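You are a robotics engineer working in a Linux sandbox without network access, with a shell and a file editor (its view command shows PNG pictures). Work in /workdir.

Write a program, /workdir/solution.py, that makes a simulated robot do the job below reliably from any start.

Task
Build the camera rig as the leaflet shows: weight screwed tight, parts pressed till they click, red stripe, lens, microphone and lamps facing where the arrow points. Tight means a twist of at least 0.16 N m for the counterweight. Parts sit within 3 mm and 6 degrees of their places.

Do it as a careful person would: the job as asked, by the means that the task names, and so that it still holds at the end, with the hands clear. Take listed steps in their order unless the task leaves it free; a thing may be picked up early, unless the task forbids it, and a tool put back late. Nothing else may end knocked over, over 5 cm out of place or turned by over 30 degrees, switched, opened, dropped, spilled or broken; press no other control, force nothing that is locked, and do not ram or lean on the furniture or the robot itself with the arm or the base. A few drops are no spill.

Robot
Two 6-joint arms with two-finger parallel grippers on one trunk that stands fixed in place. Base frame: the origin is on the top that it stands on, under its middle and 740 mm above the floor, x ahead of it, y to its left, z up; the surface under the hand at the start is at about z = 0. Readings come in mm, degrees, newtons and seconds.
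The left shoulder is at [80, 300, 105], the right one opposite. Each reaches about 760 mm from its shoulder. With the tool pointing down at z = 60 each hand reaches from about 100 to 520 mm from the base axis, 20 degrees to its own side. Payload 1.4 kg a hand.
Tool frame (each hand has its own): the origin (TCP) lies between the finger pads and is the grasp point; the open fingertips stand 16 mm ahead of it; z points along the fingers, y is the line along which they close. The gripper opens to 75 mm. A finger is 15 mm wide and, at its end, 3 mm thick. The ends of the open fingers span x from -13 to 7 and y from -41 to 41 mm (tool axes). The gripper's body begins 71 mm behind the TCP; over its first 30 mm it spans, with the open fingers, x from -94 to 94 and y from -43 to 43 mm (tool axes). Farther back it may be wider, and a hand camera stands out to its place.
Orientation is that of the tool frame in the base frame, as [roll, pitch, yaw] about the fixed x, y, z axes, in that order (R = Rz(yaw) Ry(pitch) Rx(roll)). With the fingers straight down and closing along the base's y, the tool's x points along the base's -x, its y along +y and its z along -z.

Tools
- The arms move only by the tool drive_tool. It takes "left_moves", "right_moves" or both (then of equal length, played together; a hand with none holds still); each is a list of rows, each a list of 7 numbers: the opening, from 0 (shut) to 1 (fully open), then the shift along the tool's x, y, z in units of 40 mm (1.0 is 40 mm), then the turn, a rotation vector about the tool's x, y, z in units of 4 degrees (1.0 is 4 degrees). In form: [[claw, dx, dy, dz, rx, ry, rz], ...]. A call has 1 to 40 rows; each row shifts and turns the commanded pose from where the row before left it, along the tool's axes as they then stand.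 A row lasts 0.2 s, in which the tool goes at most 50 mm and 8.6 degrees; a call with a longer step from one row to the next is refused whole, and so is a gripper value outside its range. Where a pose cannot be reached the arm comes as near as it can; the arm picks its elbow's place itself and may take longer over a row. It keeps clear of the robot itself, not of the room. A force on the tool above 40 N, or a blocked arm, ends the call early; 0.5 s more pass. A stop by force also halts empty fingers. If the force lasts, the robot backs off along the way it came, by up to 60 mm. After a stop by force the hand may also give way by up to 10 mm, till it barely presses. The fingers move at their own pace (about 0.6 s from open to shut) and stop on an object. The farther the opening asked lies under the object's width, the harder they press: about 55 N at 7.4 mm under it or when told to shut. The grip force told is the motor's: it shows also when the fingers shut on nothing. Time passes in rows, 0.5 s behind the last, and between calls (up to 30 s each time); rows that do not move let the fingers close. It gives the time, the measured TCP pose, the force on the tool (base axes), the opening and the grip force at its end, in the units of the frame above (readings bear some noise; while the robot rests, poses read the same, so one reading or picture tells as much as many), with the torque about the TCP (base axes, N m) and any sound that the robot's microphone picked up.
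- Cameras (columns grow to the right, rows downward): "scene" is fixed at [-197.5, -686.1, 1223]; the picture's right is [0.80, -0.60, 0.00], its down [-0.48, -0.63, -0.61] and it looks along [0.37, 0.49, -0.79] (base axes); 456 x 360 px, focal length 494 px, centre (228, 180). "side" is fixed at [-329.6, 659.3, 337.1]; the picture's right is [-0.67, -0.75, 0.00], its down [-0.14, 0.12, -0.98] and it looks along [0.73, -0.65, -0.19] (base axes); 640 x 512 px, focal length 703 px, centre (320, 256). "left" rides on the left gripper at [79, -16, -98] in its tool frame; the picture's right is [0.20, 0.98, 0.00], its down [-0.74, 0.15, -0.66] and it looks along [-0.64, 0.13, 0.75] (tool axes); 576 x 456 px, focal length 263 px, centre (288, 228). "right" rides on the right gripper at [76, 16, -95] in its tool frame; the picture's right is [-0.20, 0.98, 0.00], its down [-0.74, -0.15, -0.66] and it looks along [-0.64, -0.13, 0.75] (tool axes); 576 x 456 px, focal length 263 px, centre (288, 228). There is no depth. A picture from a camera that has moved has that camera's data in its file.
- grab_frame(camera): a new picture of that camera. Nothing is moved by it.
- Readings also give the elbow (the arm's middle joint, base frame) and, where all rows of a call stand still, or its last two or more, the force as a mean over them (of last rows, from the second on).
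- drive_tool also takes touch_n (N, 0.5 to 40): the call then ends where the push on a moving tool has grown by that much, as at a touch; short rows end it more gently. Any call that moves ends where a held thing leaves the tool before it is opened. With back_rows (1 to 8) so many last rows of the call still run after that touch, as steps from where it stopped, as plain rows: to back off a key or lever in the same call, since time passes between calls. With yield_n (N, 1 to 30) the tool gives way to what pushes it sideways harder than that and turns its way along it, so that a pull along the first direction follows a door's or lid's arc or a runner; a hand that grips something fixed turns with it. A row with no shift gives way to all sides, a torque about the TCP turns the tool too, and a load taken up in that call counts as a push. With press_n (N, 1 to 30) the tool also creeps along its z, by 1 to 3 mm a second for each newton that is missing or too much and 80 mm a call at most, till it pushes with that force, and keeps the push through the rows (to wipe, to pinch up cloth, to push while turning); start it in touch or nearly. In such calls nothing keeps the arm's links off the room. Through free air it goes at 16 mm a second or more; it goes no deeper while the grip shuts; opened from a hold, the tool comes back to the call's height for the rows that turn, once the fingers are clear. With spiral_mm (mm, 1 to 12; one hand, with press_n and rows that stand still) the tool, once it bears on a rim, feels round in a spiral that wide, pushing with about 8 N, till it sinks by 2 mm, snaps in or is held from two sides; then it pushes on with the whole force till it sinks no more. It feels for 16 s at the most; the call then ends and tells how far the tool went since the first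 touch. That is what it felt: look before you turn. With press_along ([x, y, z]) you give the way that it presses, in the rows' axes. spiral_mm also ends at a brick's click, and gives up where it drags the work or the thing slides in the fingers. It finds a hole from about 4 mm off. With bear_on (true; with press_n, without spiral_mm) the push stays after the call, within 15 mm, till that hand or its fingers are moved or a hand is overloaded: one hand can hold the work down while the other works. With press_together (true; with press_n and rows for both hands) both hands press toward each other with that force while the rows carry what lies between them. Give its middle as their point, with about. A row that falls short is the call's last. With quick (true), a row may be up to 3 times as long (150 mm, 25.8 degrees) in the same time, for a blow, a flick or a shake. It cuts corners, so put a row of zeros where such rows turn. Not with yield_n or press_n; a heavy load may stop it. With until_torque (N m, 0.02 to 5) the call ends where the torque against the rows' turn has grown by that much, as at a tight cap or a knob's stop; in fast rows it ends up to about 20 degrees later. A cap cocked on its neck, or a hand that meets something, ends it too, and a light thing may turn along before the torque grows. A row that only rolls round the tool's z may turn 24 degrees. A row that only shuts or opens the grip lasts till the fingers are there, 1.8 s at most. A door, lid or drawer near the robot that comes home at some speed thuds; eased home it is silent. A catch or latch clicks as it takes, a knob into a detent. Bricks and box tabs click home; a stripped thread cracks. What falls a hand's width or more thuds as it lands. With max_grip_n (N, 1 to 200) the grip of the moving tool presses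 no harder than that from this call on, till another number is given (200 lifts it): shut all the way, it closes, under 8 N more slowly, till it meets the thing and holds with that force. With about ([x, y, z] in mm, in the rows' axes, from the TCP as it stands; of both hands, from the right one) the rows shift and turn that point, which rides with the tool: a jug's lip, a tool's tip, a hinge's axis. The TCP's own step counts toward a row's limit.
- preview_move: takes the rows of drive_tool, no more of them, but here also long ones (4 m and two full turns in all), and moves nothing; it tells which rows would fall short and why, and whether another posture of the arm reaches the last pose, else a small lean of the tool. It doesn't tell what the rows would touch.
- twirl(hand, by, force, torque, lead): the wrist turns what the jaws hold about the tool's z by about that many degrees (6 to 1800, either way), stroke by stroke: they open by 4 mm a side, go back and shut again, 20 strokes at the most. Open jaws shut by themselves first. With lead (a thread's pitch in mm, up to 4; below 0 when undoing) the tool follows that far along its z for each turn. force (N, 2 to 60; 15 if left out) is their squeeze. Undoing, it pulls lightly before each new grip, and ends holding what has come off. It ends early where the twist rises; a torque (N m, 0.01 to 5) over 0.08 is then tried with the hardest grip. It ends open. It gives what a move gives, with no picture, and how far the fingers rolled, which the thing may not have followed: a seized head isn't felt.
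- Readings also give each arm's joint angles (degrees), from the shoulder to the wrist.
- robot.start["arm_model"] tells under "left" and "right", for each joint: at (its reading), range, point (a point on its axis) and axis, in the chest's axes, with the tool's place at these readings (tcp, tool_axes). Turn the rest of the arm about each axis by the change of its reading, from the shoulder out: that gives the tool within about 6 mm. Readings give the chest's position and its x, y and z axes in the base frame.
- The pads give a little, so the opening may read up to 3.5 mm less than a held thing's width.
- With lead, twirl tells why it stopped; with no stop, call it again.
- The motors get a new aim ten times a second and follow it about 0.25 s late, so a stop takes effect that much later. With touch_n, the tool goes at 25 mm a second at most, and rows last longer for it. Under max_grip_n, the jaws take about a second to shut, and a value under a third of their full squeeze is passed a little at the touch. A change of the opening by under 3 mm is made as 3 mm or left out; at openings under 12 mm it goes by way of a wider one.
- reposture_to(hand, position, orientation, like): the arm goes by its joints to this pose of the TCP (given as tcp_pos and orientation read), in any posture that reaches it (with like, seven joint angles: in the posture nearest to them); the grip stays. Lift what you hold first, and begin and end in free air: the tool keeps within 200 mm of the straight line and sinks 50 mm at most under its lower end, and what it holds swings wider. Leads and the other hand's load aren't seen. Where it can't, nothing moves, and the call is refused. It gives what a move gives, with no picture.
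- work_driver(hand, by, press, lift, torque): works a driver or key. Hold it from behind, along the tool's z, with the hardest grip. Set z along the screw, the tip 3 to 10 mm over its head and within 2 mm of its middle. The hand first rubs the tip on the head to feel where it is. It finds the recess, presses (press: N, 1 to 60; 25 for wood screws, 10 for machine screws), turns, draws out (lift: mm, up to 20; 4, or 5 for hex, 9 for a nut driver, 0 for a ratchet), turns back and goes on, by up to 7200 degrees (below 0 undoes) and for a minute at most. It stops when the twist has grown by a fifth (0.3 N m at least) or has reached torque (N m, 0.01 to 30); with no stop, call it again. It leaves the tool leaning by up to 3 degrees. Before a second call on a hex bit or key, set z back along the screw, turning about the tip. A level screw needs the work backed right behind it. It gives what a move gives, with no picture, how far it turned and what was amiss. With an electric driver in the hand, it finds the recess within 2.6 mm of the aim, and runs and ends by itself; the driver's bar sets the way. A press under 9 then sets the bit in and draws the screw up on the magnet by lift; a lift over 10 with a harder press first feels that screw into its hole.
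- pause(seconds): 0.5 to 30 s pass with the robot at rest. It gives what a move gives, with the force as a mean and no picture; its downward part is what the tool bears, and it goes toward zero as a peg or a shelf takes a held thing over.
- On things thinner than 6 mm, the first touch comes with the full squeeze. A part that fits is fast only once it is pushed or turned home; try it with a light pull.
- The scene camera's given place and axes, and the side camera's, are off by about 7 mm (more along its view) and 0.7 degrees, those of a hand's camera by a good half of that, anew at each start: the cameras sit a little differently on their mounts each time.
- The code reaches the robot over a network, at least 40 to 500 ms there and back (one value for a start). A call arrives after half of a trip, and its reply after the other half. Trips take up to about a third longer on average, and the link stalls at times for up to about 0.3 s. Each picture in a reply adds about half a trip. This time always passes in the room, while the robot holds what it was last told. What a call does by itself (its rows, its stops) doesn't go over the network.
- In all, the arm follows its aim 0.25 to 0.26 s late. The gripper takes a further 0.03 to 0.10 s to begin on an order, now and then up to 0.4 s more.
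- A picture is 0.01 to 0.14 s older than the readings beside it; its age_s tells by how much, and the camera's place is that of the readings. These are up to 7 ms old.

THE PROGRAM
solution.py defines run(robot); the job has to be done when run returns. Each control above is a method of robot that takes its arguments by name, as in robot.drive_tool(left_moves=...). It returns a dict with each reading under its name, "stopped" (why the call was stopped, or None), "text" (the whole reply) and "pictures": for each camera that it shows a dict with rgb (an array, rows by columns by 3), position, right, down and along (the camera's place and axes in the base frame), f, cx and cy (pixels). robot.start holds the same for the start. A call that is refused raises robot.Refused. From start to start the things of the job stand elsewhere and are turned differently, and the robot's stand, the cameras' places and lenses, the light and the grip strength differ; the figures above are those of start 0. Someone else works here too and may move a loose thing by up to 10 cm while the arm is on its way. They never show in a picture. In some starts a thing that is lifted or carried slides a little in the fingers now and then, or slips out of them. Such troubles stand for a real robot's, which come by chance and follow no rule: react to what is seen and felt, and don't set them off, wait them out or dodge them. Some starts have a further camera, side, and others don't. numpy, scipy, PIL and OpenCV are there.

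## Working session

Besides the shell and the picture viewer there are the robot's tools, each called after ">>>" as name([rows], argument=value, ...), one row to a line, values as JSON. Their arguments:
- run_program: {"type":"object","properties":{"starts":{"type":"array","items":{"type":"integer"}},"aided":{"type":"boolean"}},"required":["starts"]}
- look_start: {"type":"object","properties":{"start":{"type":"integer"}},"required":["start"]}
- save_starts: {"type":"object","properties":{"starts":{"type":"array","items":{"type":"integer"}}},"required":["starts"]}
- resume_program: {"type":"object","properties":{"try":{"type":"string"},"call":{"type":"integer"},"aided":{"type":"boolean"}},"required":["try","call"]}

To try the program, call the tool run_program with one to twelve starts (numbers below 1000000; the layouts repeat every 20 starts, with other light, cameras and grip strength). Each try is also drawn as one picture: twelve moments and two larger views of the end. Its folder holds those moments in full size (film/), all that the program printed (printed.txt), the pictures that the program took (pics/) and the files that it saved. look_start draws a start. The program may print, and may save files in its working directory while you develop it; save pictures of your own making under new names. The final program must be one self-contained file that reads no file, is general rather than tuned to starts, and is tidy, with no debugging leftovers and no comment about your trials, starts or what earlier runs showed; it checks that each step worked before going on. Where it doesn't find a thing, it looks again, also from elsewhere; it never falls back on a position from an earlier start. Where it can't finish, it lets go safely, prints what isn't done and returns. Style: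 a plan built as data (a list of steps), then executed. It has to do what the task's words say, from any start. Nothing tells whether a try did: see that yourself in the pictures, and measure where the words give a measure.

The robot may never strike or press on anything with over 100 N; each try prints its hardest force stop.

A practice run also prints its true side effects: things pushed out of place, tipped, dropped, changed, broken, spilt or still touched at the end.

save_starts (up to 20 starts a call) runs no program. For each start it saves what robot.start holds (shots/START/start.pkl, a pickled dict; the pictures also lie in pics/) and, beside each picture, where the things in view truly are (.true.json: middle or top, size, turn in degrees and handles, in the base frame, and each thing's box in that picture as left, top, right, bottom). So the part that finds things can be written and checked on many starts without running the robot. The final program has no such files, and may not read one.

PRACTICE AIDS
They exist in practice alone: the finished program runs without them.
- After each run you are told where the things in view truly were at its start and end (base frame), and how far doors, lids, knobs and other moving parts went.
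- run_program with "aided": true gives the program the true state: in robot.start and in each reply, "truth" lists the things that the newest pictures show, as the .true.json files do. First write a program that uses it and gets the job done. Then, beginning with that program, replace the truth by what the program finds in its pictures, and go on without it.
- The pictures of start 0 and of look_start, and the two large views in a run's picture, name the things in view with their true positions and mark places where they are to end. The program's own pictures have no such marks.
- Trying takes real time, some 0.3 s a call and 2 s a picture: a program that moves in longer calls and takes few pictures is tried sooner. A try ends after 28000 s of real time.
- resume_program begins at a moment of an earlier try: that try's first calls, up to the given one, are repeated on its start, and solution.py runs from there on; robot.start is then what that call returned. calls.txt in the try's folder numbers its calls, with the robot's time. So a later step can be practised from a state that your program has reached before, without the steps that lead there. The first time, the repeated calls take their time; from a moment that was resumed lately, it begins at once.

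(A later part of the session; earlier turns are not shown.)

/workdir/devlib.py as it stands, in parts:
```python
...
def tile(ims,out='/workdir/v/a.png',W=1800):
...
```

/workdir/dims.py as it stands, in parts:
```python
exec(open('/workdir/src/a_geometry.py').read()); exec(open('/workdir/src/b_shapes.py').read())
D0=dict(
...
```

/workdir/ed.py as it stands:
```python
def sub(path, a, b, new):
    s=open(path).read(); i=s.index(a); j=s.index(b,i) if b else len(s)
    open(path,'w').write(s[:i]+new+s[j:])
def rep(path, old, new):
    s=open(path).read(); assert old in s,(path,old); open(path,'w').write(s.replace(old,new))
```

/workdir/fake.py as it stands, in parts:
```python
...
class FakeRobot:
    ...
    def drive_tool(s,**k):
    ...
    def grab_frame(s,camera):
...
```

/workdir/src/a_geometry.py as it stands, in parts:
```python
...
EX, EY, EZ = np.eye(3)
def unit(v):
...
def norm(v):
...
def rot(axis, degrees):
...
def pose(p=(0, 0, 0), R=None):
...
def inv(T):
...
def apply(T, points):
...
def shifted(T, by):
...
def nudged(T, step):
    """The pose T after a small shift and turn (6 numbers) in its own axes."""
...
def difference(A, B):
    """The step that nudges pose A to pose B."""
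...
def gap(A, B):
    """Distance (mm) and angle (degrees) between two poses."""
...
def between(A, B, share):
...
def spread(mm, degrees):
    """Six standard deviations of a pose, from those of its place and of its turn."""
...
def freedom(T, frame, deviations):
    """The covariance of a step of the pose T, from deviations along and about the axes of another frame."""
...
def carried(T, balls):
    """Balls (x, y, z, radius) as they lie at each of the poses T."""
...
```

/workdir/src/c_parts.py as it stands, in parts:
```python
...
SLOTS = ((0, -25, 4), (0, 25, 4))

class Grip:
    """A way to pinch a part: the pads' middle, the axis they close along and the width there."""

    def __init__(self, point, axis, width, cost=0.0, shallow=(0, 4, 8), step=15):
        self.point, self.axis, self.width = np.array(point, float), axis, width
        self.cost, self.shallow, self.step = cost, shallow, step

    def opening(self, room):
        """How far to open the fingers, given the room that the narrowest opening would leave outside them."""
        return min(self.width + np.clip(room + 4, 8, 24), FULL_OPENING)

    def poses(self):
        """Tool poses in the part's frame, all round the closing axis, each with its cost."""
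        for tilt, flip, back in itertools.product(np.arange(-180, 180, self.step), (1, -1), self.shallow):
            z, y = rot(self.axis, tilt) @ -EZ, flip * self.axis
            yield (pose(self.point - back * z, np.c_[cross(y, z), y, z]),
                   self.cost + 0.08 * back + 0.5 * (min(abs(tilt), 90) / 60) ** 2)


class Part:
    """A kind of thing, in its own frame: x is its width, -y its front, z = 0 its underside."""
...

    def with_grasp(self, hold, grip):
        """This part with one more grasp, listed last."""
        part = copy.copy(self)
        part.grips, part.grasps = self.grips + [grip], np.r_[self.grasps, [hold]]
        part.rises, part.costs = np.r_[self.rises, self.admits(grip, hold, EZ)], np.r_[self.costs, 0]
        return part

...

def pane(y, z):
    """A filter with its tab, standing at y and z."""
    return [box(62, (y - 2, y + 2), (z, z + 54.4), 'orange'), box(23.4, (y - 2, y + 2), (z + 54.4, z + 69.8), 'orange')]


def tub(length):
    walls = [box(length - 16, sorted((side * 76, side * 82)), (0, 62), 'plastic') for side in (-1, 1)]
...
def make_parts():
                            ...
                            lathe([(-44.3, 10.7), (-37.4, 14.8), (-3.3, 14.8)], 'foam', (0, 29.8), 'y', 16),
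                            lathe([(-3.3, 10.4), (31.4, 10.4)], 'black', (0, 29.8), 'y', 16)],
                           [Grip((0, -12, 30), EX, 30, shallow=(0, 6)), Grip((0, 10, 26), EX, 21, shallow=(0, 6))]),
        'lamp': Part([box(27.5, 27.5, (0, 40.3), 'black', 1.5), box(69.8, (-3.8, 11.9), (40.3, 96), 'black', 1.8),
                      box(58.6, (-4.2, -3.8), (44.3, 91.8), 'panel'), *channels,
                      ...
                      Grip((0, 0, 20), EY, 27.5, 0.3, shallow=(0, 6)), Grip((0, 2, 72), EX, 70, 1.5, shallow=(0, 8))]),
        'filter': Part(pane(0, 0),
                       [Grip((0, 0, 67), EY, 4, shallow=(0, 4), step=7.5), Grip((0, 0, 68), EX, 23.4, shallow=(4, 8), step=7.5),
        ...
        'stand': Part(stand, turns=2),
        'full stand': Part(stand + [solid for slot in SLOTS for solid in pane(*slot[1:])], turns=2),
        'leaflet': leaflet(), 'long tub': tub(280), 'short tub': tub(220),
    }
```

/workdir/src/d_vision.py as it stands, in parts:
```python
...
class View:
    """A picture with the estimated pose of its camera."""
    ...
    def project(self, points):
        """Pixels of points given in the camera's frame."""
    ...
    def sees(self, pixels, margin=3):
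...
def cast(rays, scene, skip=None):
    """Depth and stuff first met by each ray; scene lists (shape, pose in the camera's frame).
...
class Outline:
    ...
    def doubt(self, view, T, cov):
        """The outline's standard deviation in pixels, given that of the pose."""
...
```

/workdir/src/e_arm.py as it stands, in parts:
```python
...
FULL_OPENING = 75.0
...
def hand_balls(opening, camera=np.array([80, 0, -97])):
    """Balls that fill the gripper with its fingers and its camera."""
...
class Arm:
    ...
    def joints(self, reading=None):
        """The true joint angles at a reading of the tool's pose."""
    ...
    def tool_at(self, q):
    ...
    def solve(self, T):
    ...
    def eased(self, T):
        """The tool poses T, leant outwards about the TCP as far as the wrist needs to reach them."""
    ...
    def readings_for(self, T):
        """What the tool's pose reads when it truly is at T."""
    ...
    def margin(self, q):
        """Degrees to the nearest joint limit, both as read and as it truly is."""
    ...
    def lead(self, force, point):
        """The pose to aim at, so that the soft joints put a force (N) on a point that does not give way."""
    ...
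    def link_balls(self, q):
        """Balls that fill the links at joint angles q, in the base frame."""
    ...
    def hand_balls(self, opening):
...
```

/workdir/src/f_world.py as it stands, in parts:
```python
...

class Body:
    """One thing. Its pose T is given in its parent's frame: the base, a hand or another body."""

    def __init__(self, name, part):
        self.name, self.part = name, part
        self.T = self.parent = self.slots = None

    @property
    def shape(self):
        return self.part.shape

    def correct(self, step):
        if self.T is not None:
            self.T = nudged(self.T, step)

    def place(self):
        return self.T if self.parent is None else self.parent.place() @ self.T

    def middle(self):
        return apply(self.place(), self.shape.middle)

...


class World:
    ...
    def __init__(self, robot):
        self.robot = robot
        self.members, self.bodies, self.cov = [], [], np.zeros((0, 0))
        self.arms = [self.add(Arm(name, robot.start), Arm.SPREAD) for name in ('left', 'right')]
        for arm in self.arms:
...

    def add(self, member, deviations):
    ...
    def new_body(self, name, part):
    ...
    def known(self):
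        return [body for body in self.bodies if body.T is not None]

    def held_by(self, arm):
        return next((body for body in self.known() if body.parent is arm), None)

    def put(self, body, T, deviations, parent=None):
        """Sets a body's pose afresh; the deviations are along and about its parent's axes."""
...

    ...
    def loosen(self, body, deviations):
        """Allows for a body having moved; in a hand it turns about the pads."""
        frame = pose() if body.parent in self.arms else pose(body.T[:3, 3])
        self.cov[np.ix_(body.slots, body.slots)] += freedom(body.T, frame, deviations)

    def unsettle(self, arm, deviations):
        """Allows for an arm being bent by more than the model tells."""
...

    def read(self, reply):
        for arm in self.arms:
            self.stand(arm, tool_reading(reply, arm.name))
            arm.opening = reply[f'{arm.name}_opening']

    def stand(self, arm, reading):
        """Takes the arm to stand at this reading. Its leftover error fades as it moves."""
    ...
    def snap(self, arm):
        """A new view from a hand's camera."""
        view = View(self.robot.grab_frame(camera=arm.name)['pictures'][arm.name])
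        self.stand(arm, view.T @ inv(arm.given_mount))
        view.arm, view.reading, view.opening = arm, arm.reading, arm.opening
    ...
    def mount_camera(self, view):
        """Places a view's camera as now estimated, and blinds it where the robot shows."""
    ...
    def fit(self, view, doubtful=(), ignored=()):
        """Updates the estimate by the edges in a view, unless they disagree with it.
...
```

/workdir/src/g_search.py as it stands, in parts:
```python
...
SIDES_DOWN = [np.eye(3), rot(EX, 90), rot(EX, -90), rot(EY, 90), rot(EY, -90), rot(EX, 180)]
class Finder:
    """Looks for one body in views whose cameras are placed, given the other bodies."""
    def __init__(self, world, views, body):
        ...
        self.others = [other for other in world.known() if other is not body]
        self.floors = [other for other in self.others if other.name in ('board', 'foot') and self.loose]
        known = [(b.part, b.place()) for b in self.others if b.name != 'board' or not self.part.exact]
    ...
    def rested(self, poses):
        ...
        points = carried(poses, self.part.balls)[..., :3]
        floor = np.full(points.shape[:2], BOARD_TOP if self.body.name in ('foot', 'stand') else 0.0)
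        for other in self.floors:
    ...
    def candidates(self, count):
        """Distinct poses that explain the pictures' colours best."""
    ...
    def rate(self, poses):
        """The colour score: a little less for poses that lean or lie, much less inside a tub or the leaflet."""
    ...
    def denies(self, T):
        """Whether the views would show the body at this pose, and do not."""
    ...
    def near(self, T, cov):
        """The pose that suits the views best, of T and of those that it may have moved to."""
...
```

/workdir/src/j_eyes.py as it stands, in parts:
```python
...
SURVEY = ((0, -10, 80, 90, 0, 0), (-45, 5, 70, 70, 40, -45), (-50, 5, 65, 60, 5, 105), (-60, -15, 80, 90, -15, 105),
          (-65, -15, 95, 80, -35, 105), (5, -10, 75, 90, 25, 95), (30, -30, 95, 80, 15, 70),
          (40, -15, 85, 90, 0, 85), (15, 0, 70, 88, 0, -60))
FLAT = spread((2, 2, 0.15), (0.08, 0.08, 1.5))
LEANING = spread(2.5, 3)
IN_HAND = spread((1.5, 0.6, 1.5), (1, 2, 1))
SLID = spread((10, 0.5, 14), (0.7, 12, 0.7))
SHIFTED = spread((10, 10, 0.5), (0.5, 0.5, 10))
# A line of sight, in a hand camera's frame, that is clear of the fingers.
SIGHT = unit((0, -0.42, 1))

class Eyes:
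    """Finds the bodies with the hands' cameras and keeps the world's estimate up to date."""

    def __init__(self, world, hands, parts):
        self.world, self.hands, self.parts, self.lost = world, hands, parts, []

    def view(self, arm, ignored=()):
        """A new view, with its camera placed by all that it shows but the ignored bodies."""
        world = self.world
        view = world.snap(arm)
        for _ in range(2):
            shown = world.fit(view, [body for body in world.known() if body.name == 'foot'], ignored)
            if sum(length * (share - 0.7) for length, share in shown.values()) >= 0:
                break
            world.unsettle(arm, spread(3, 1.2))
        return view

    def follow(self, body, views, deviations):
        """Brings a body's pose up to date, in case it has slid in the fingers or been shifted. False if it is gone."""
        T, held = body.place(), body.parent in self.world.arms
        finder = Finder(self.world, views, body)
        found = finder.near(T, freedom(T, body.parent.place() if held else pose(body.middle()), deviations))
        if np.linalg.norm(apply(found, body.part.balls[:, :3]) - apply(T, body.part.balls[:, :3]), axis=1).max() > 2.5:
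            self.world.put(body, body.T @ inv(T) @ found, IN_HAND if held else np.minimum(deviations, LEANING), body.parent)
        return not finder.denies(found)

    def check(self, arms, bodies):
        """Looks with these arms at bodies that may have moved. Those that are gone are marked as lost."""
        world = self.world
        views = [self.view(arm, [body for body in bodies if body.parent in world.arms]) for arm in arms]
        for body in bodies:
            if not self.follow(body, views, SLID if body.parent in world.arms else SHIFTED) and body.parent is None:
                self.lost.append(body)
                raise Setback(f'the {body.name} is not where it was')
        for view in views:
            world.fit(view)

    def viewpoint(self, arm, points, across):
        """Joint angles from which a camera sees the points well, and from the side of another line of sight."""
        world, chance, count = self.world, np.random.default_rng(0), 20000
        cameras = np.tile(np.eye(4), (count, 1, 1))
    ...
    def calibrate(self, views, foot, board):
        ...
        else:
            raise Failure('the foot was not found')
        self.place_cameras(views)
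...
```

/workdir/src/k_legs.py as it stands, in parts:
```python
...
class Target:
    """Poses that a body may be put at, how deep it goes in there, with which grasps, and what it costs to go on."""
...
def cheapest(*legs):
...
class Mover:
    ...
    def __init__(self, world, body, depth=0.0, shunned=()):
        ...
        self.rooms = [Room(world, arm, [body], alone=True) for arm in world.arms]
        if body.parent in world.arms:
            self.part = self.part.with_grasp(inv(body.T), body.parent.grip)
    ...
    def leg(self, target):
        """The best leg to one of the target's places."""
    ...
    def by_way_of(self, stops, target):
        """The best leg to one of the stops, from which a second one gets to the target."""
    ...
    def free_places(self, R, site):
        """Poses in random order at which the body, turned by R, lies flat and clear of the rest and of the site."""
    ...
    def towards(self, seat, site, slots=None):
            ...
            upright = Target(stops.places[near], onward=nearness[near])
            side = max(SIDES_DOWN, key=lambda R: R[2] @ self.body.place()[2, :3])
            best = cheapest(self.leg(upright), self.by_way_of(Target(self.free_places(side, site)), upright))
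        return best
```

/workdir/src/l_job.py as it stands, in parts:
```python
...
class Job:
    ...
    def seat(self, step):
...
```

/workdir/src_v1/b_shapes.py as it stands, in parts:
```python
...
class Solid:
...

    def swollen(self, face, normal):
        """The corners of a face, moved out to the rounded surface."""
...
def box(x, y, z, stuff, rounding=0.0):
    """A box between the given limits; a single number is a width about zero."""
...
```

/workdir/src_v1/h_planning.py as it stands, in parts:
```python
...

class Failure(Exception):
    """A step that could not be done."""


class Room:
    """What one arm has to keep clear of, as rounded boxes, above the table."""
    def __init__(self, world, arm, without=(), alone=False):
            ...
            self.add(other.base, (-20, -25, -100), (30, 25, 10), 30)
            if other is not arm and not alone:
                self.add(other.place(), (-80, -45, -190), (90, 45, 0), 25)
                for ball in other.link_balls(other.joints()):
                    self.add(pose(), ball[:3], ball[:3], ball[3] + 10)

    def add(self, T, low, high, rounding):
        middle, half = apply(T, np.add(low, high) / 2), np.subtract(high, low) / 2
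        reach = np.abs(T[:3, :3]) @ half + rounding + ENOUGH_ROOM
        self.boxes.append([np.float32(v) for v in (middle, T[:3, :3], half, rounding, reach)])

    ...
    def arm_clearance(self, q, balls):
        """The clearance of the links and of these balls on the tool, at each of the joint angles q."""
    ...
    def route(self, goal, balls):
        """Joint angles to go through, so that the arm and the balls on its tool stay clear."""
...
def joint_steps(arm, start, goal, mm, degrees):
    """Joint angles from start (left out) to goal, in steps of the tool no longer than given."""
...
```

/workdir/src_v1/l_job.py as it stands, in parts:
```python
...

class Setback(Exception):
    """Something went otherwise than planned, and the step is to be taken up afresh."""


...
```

View /workdir/v/a.png

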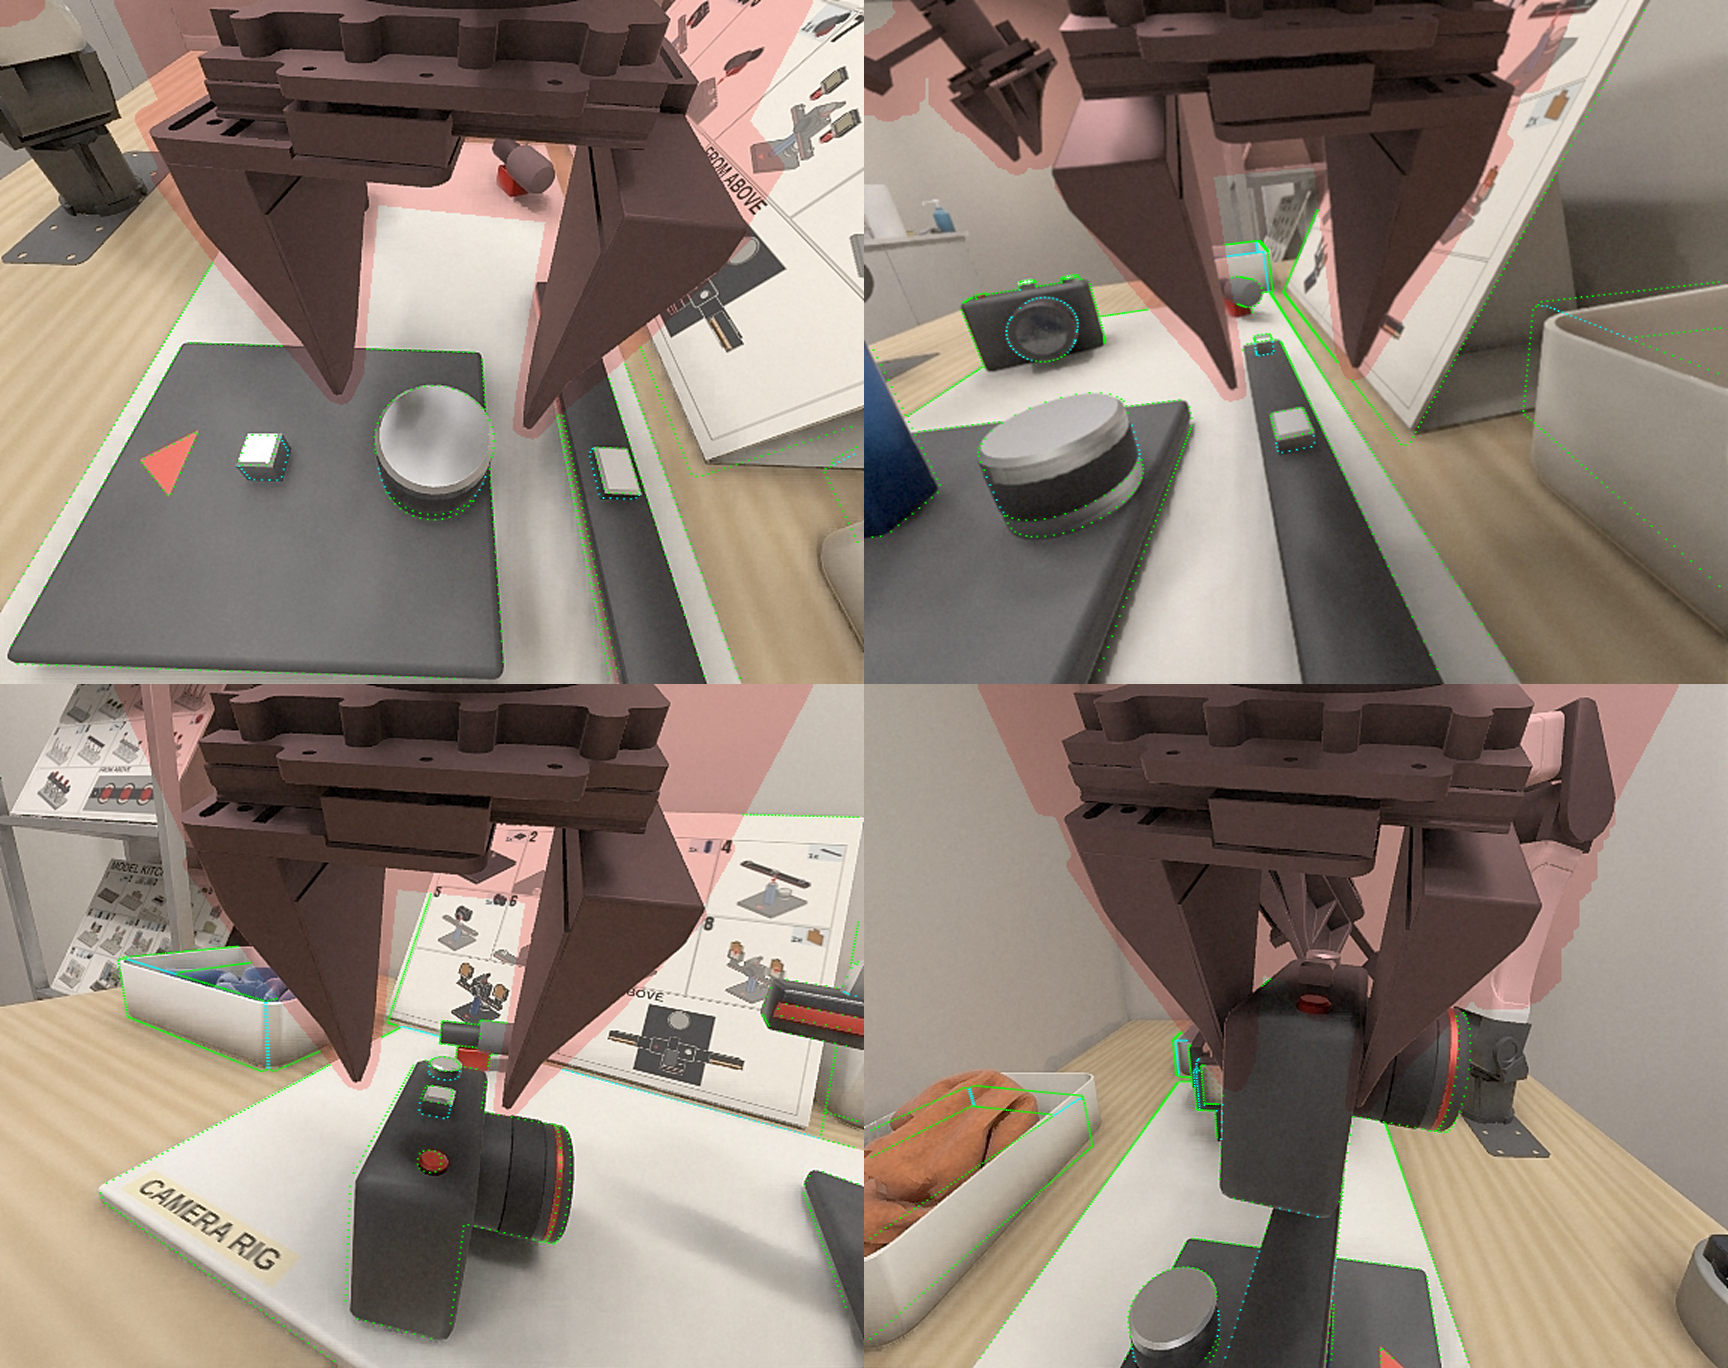

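```bash
cd /workdir && cp -r src src_v2 && cat > e3.py <<'E'
from ed import *
# shapes
rep('src/b_shapes.py','''    def swollen(self, face, normal):''','''    def moved(self, T):
        solid, normals = copy.copy(self), self.planes[:, :3] @ T[:3, :3].T
        solid.corners, solid.planes = apply(T, self.corners), np.c_[normals, self.planes[:, 3] + normals @ T[:3, 3]]
        return solid

    def swollen(self, face, normal):''')
# parts
sub('src/c_parts.py','class Grip:','    def opening(self, room)','''class Grip:
    """A way to pinch a part: the pads' middle, the axis they close along and the width there.

    shallow lists how far the pads may stay back. step is the angle between the tilts that are tried."""

    def __init__(self, point, axis, width, cost=0.0, shallow=(0, 4, 8), step=15):
        self.point, self.axis, self.width = np.array(point, float), axis, width
        self.cost, self.shallow, self.step = cost, shallow, step

''')
rep('src/c_parts.py','''def pane(y, z):
    """A filter with its tab, standing at y and z."""
    return [box(62, (y - 2, y + 2), (z, z + 54.4), 'orange'), box(23.4, (y - 2, y + 2), (z + 54.4, z + 69.8), 'orange')]


''','')
rep('src/c_parts.py',"Part(pane(0, 0),","Part([box(62, 4, (0, 54.4), 'orange'), box(23.4, 4, (54.4, 69.8), 'orange')],")
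rep('src/c_parts.py','''        'full stand': Part(stand + [solid for slot in SLOTS for solid in pane(*slot[1:])], turns=2),
''','')
# world
sub('src/f_world.py','class Body:','    def correct(self, step):','''class Body:
    """One thing. Its pose T is given in its parent's frame: the base, a hand or another body."""

    def __init__(self, name, part):
        self.name, self.part = name, part
        self.T = self.parent = self.slots = None

    @property
    def shape(self):
        return self.part.shape

    @property
    def found(self):
        return self.T is not None and (self.parent.found if isinstance(self.parent, Body) else True)

    @property
    def held(self):
        return isinstance(self.parent, Arm)

''')
rep('src/f_world.py',"        self.robot = robot\n","        self.robot, self.heard = robot, ''\n")
rep('src/f_world.py',"if body.T is not None]","if body.found]")
rep('src/f_world.py','''    def put(self, body, T''','''    def solids(self, body):
        """The solids of a body and of all that is on it, in its frame."""
        riders = [other for other in self.bodies if other.parent is body]
        return body.shape.solids + [solid.moved(rider.T) for rider in riders for solid in self.solids(rider)]

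    def put(self, body, T''')
rep('src/f_world.py',"pose() if body.parent in self.arms else","pose() if body.held else")
rep('src/f_world.py','''    def read(self, reply):
''','''    def read(self, reply):
        self.heard += str(reply.get('heard', ''))
''')
rep('src/f_world.py','''        view = View(self.robot.grab_frame(camera=arm.name)['pictures'][arm.name])
''','''        reply = self.robot.grab_frame(camera=arm.name)
        self.heard += str(reply.get('heard', ''))
        view = View(reply['pictures'][arm.name])
''')
# search
rep('src/g_search.py',"if other.name in ('board', 'foot') and self.loose]","if other.name in ('board', 'foot') and self.part.exact]\n        self.floors *= body.name not in ('board', 'foot')")
rep('src/g_search.py',"BOARD_TOP if self.body.name in ('foot', 'stand') else 0.0","BOARD_TOP if self.body.name == 'foot' else 0.0")
# planning
rep('src/h_planning.py','''class Failure(Exception):
    """A step that could not be done."""
''','''class Setback(Exception):
    """Something went otherwise than planned, and the step is to be taken up afresh."""
''')
rep('src/h_planning.py',"raise Failure(","raise Setback(")
sub('src/h_planning.py',"            if other is not arm and not alone:","    def add(self, T",'''            if other is not arm and not alone:
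                self.add_arm(other, other.joints())

    def add_arm(self, arm, q):
        self.add(arm.tool_at(q), (-80, -45, -190), (90, 45, 0), 25)
        for ball in arm.link_balls(q):
            self.add(pose(), ball[:3], ball[:3], ball[3] + 10)

''')
rep('src/k_legs.py',"if body.parent in world.arms:","if body.held:")
rep('src/k_legs.py','''            side = max(SIDES_DOWN, key=lambda R: R[2] @ self.body.place()[2, :3])
            best = cheapest(self.leg(upright), self.by_way_of(Target(self.free_places(side, site)), upright))
        return best
''','''            best = cheapest(self.leg(upright), self.by_way_of(self.aside(site), upright))
        return best

    def aside(self, site):
        """Free places for the body, on the side that is now lowest."""
        return Target(self.free_places(max(SIDES_DOWN, key=lambda R: R[2] @ self.body.place()[2, :3]), site))
''')
E
python3 e3.py
cat > src/i_motion.py <<'E'


# ---------------------------------------------------------------- moving the hands

PARKED = np.array([50, -15, 81, 84, 0, 0], float)
MIRROR = np.array([-1, 1, 1, 1, -1, -1])


def mirrored(arm, q):
    """Joint angles written for the left arm, for either arm."""
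    return np.array(q, float) * (1 if arm.side > 0 else MIRROR)


class Hands:
    """Moves the tools to true poses, always from where they were last read."""

    def __init__(self, robot, world):
        self.robot, self.world = robot, world

    def rows(self, arm, steps, **options):
        """Plays steps of the tool (mm and radians, in its own axes), in as many calls as it takes."""
        rows = [[float(v) for v in (arm.claw / FULL_OPENING, *(step[:3] / 40), *(np.degrees(step[3:]) / 4))]
                for step in steps]
        for k in range(0, len(rows), 40):
            reply = self.robot.drive_tool(**{f'{arm.name}_moves': rows[k:k + 40]}, **options)
            self.world.read(reply)
            self.notice_slips()
            if reply['stopped'] or 'out of reach' in reply['text']:
                break
        return reply

    def notice_slips(self):
        for body in self.world.known():
            if body.held and body.parent.claw == 0 and body.parent.opening < min(0.4 * body.parent.grip.width, 3):
                self.world.doubt(body)
                body.T = body.parent = None
                raise Setback(f'the {body.name} slipped out of the fingers')

    def drive(self, arm, poses, **options):
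        aims = [arm.reading]
        for aim in arm.readings_for(np.array(poses)):
            start, count = aims[-1], int(1 + max(np.divide(gap(aims[-1], aim), (45, 8.2))))
            aims += [between(start, aim, (k + 1) / count) for k in range(count)]
        return self.rows(arm, list(map(difference, aims, aims[1:])), **options)

    def line(self, arm, goal, mm=12.0, **options):
        start = arm.place()
        distance, angle = gap(start, goal)
        count = int(min(40, 1 + max(distance / mm, angle / 4)))
        return self.drive(arm, [between(start, goal, (k + 1) / count) for k in range(count)], **options)

    def shift(self, arm, by, mm=4.0):
        return self.line(arm, shifted(arm.place(), by), mm)

    def settle(self, arm, goal, mm=0.8, tries=5, point=(0, 0, 0)):
        """Creeps up on a pose until a point on the tool reads right; in height it may be three times as far off."""
        for attempt in range(tries):
            off = apply(goal, point) - apply(arm.place(), point)
            if norm(off * (1, 1, 0.33)) < mm and gap(arm.place(), goal)[1] < 1 + mm / 2:
                return
            self.line(arm, between(arm.place(), goal, 0.6 if attempt and norm(off) < 3 else 1), 4)

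    def grip(self, arm, opening, **options):
        arm.claw = opening
        return self.rows(arm, [np.zeros(6)], **options)

    def push(self, arm, point, newtons, mm, pace=2.0, enough=lambda: False):
        """Takes a point on the tool straight down, by mm at most, until it bears with a force or enough(); eases off.

        The force is told from how far the soft joints trail their aim."""
        start = arm.place()
        down = difference(*arm.readings_for(np.array([start, shifted(start, -EZ)])))
        give = difference(arm.reading, arm.lead(-EZ, point))

        def sinking(T):
            return (point - apply(T @ inv(start), point))[2]

        softness, sent = sinking(nudged(start, give)), np.zeros(6)
        aimed = sunk = load = 0.0
        while load < newtons and sunk < mm and not enough():
            aimed += pace
            aim = aimed * down + max(load - 2, 0) * (give - softness * down)
            if self.rows(arm, [(aim - sent) / 2] * 2)['stopped']:
                return
            sent, sunk = aim, sinking(arm.place())
            load = (aimed - sunk) / softness
        if load > 3:
            self.rows(arm, [((sunk - 0.15 * load) * down - sent) / 4] * 4)

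    def feel_round(self, arm):
        """Lets the held thing feel for its hole from the rim."""
        along = [float(v) for v in arm.place()[:3, :3].T @ -EZ]
        if not self.rows(arm, np.zeros((6, 6)), press_n=8, press_along=along, spiral_mm=4)['stopped']:
            self.shift(arm, 3 * EZ)

    def burden(self, arm):
        """Balls that fill the hand and what it holds, in the tool's frame."""
        held, balls = self.world.held_by(arm), arm.hand_balls(max(arm.opening, arm.claw))
        return np.r_[balls, carried(held.T, held.part.balls)] if held else balls

    def follow(self, arm, corners):
        """Goes through joint angles, slowing at each corner."""
        path = []
        for a, b in zip(corners, corners[1:]):
            steps = joint_steps(arm, a, b, 28, 7)
            path += [(2 * a + steps[0]) / 3, *steps[:-1], (2 * b + np.r_[[a], steps][-2]) / 3, b]
        if self.drive(arm, arm.tool_at(np.array(path)))['stopped']:
            self.grip(arm, arm.claw)
            raise Setback(f'the {arm.name} arm was stopped on its way')

    def travel(self, arm, goal):
        """Takes the arm to joint angles by a clear way."""
        for _ in range(3):
            self.follow(arm, Room(self.world, arm).route(goal, self.burden(arm)))
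            distance, angle = gap(arm.place(), arm.tool_at(goal))
            if distance < 15 and angle < 4:
                return
        raise Setback(f'the {arm.name} arm did not get where it was sent')

    def rise(self, arm):
        """Takes a low hand straight up, if there is room for that."""
        tool = arm.place()
        if tool[2, 3] < 150:
            q = arm.solve(arm.eased(np.array([shifted(tool, z * EZ) for z in np.linspace(0, 160 - tool[2, 3], 8)])))
            room = Room(self.world, arm).arm_clearance(q, self.burden(arm))
            if arm.margin(q[1:]).min() > 0 and room.min() > min(room[0] - 1, 5):
                self.drive(arm, arm.tool_at(q[1:]))

    def park(self, arm):
        if np.abs(arm.joints() - mirrored(arm, PARKED)).max() > 10:
            self.travel(arm, mirrored(arm, PARKED))

    def make_way(self, arm):
        self.park(self.world.other(arm))
E
cat > e4.py <<'E'
from ed import *
rep('src/f_world.py','''        self.members, self.bodies, self.cov = [], [], np.zeros((0, 0))
''','''        self.members, self.bodies, self.doubted, self.cov = [], [], {}, np.zeros((0, 0))
''')
rep('src/f_world.py','''    def held_by(self, arm):''','''    def doubt(self, body):
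        """Marks a body as one to be searched for, with where it was last thought to be."""
        self.doubted[body] = body.place() if body.found else None

    def other(self, arm):
        return self.arms[1 - self.arms.index(arm)]

    def held_by(self, arm):''')
sub('src/j_eyes.py','class Eyes:',None,'''class Eyes:
    """Finds the bodies with the hands' cameras and keeps the world's estimate up to date."""

    def __init__(self, world, hands, parts):
        self.world, self.hands, self.parts, self.rounds = world, hands, parts, 0

    def view(self, arm, ignored=()):
        """A new view, with its camera placed by all that it shows but the ignored bodies."""
        world = self.world
        view = world.snap(arm)
        for _ in range(2 if world.known() else 0):
            feet = [body for body in world.known() if body.name == 'foot' and body not in ignored]
            shown = world.fit(view, feet, ignored)
            if sum(length * (share - 0.7) for length, share in shown.values()) >= 0:
                break
            world.unsettle(arm, spread(3, 1.2))
        return view

    def follow(self, body, views, deviations):
        """Brings a body's pose up to date, in case it has slid in the fingers or been shifted. False if it is gone."""
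        T, finder = body.place(), Finder(self.world, views, body)
        found = finder.near(T, freedom(T, body.parent.place() if body.held else pose(body.middle()), deviations))
        if finder.denies(found):
            return False
        if body.part.stray(T, found) > 2.5:
            self.world.put(body, body.T @ inv(T) @ found, IN_HAND if body.held else np.minimum(deviations, LEANING), body.parent)
        return True

    def check(self, arms, bodies, deviations=SHIFTED):
        """Looks with these arms at bodies that may have moved, and raises a setback if any loose body is gone."""
        world = self.world
        views = [self.view(arm, [body for body in bodies if body.held]) for arm in arms]
        gone = [body for body in bodies if not self.follow(body, views, SLID if body.held else deviations) and not body.held]
        for view in views:
            gone += [body for body, (length, share) in world.fit(view).items()
                     if length > 25 and share < 0.35 and body.parent is None and body.name != 'board'
                     and body not in bodies and not self.follow(body, views, SHIFTED)]
        for body in gone:
            world.doubt(body)
        if gone:
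            raise Setback(f'the {gone[0].name} is not where it was')
        return views

    def viewpoints(self, arm, points, across, room):
        """Joint angles, the best first, from which a camera sees the points from the side of another line of sight."""
        world, chance, count = self.world, np.random.default_rng(self.rounds), 20000
        cameras = np.tile(np.eye(4), (count, 1, 1))
        cameras[:, :3, :3] = Rotation.from_quat(chance.normal(size=(count, 4))).as_matrix()
        ways, distances = cameras[:, :3, :3] @ SIGHT, chance.uniform(150, 330, count)
        cameras[:, :3, 3] = points.mean(0) - distances[:, None] * ways
        q = arm.solve(cameras @ inv(arm.mount))
        costs = distances / 150 - 1.5 * ways[:, 2] + 1.5 * np.abs(ways @ unit(across * (1, 1, 0)))
        index = np.flatnonzero((arm.margin(q) > 5) & (ways[:, 2] < -0.1) & (ways[:, 2] > -0.85))
        if len(index):
            index = index[room.arm_clearance(q[index], self.hands.burden(arm)) > 20]
        index = index[np.argsort(costs[index])[:120]]
        balls, scene = world.other(arm).balls(), [(body.shape, body.place()) for body in world.known()]
        for k in index:
            eye = cameras[k, :3, 3]
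            along = unit(points - eye) @ (balls[:, :3] - eye).T
            hidden = (((balls[:, :3] - eye) ** 2).sum(1) - along ** 2 < (balls[:, 3] + 8) ** 2).any(1)
            depth = cast(points - eye, [(shape, shifted(T, -eye)) for shape, T in scene])[0]
            costs[k] += 6 * (hidden | (depth < 0.85)).mean()
        return q[index[np.argsort(costs[index])]]

    def go_to(self, arm, stations):
        """Takes the arm to the first of these joint angles that there is a clear way to. False if there is none."""
        for q in stations:
            try:
                corners = Room(self.world, arm).route(q, self.hands.burden(arm))
            except Setback:
                continue
            self.hands.follow(arm, corners)
            return True
        return False

    def join(self, worker, points, tools):
        """Brings the other arm's camera to watch points, clear of the worker's coming poses. Returns who sees them."""
        helper = self.world.other(worker)
        helper.claw, room = 0, Room(self.world, helper)
        for q in worker.solve(np.array(tools)):
            room.add_arm(worker, q)
        stations = self.viewpoints(helper, points, points.mean(0) - (worker.place() @ worker.mount)[:3, 3], room)
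        return [worker, helper] if self.go_to(helper, stations[:9:3]) else [worker]

    def look_round(self, places=()):
        """Views of the whole table, each time from a little elsewhere, and more of these places on it."""
        world, hands, views = self.world, self.hands, []
        chance = np.random.default_rng(self.rounds)
        ring = np.array([rot(EZ, yaw) @ (70, 0, 25) for yaw in range(0, 360, 30)])
        for arm in world.arms:
            hands.make_way(arm)
            arm.claw, room = 0, Room(world, arm)
            room.add(pose(), (-900, -900, 0), (900, 900, 100), 0)
            stations = mirrored(arm, SURVEY + min(self.rounds - 1, 1) * chance.normal(0, (8, 3, 3, 3, 8, 10), (9, 6))
                                * (self.rounds > 0))
            if self.rounds:
                stations = stations[(arm.margin(stations) > 0) & (room.arm_clearance(stations, hands.burden(arm)) > 15)]
            extra = [self.viewpoints(arm, ring + place * (1, 1, 0), across, room)[:2] for place in places for across in (EX, EY)]
            for options in [*stations[:, None], *extra]:
                if self.go_to(arm, options):
                    views.append(self.view(arm, world.doubted))
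            hands.park(arm)
        self.rounds += 1
        self.place_cameras(views)
        return views

    def place_cameras(self, views):
        for view in views:
            self.world.mount_camera(view)

    def calibrate(self, views, foot, board):
        """Learns the arms' errors from views of the foot, and then of the board too."""
        world, standing = self.world, [arm.reading for arm in self.world.arms]
        prior = world.cov.copy()

        def in_view(view):
            return view.sees(view.project(apply(inv(view.T) @ foot.T, foot.shape.points))).mean()

        for guess in Finder(world, views, foot).candidates(4):
            world.put(foot, guess, spread((15, 15, 0.1), (0.05, 0.05, 4)))
            clear = sorted((view for view in views if in_view(view) > 0.35), key=in_view, reverse=True)
            shares = [world.fit(view, [foot]).get(foot, (0, 0))[1] for view in clear]
            if shares and np.median(shares) > 0.8:
                self.place_cameras(views)
                self.find(foot, views)
                if self.find(board, views):
                    break
            world.cov, foot.T = prior.copy(), None
            for arm in world.arms:
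                arm.errors[:] = 0
        for view in sorted(views, key=in_view, reverse=True) if foot.found else ():
            world.fit(view, [foot])
        for arm, reading in zip(world.arms, standing):
            world.stand(arm, reading)
        self.place_cameras(views)

    def find(self, body, views, guesses=(), count=5):
        """Searches the views for a body, with all that is on it, and tries the guesses too. True if it is there."""
        part, solids = body.part, self.world.solids(body)
        if len(solids) > len(part.shape.solids):
            body.part = Part(solids)
        finder = Finder(self.world, views, body)
        found = finder.best([*guesses, *(finder.candidates(count) if count else ())])
        body.part = part
        if found:
            self.world.put(body, found[0], FLAT if found[1] else LEANING)
        return bool(found)

    def find_furniture(self, views):
        """The leaflet and the tubs, which are only there to be kept clear of."""
        self.find(self.world.new_body('leaflet', self.parts['leaflet']), views)
        for _ in range(4):
            tub, options = self.world.new_body('tub', self.parts['long tub']), []
            for tub.part in (self.parts['long tub'], self.parts['short tub']):
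                finder = Finder(self.world, views, tub)
                options += [(finder.rate(T[None])[0], tub.part, T) for T in finder.candidates(1)]
            if not options:
                return
            _, tub.part, T = max(options, key=lambda option: option[0])
            if not self.find(tub, views, [T], 0):
                return

    def look_again(self, seat):
        """Checks each body in new views and searches for those in doubt, which may also have come to lie at a seat."""
        world = self.world
        views = self.look_round([T[:3, 3] for T in world.doubted.values() if T is not None])
        for body in [body for body in world.bodies if body.part.exact and body.name != 'board' and not body.held]:
            T, parent, place = body.T, body.parent, body.place() if body.found else None
            if body.found and body not in world.doubted:
                if not Finder(world, views, body).denies(place) if parent else self.follow(body, views, SHIFTED):
                    continue
            if parent is None or parent.found:
                body.T = None
                self.find(body, views, [guess for guess in (place, seat(body)) if guess is not None])
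                if parent and (not body.found or body.part.stray(place, body.T) < 4):
                    world.put(body, T, SEATED, parent)
        world.doubted.clear()
''')
rep('src/j_eyes.py',"SHIFTED = spread","SEATED = spread(0.4, 0.8)\nSHIFTED = spread")
rep('src/c_parts.py','''    def with_grasp(self''','''    def stray(self, A, B):
        """How far any point of the part lies apart at two poses, leaving its symmetry aside."""
        points = carried(B @ self.symmetries, self.balls)[..., :3]
        return np.linalg.norm(points - apply(A, self.balls[:, :3]), axis=2).max(1).min()

    def with_grasp(self''')
E
python3 e4.py
```

```text
(no output)
```

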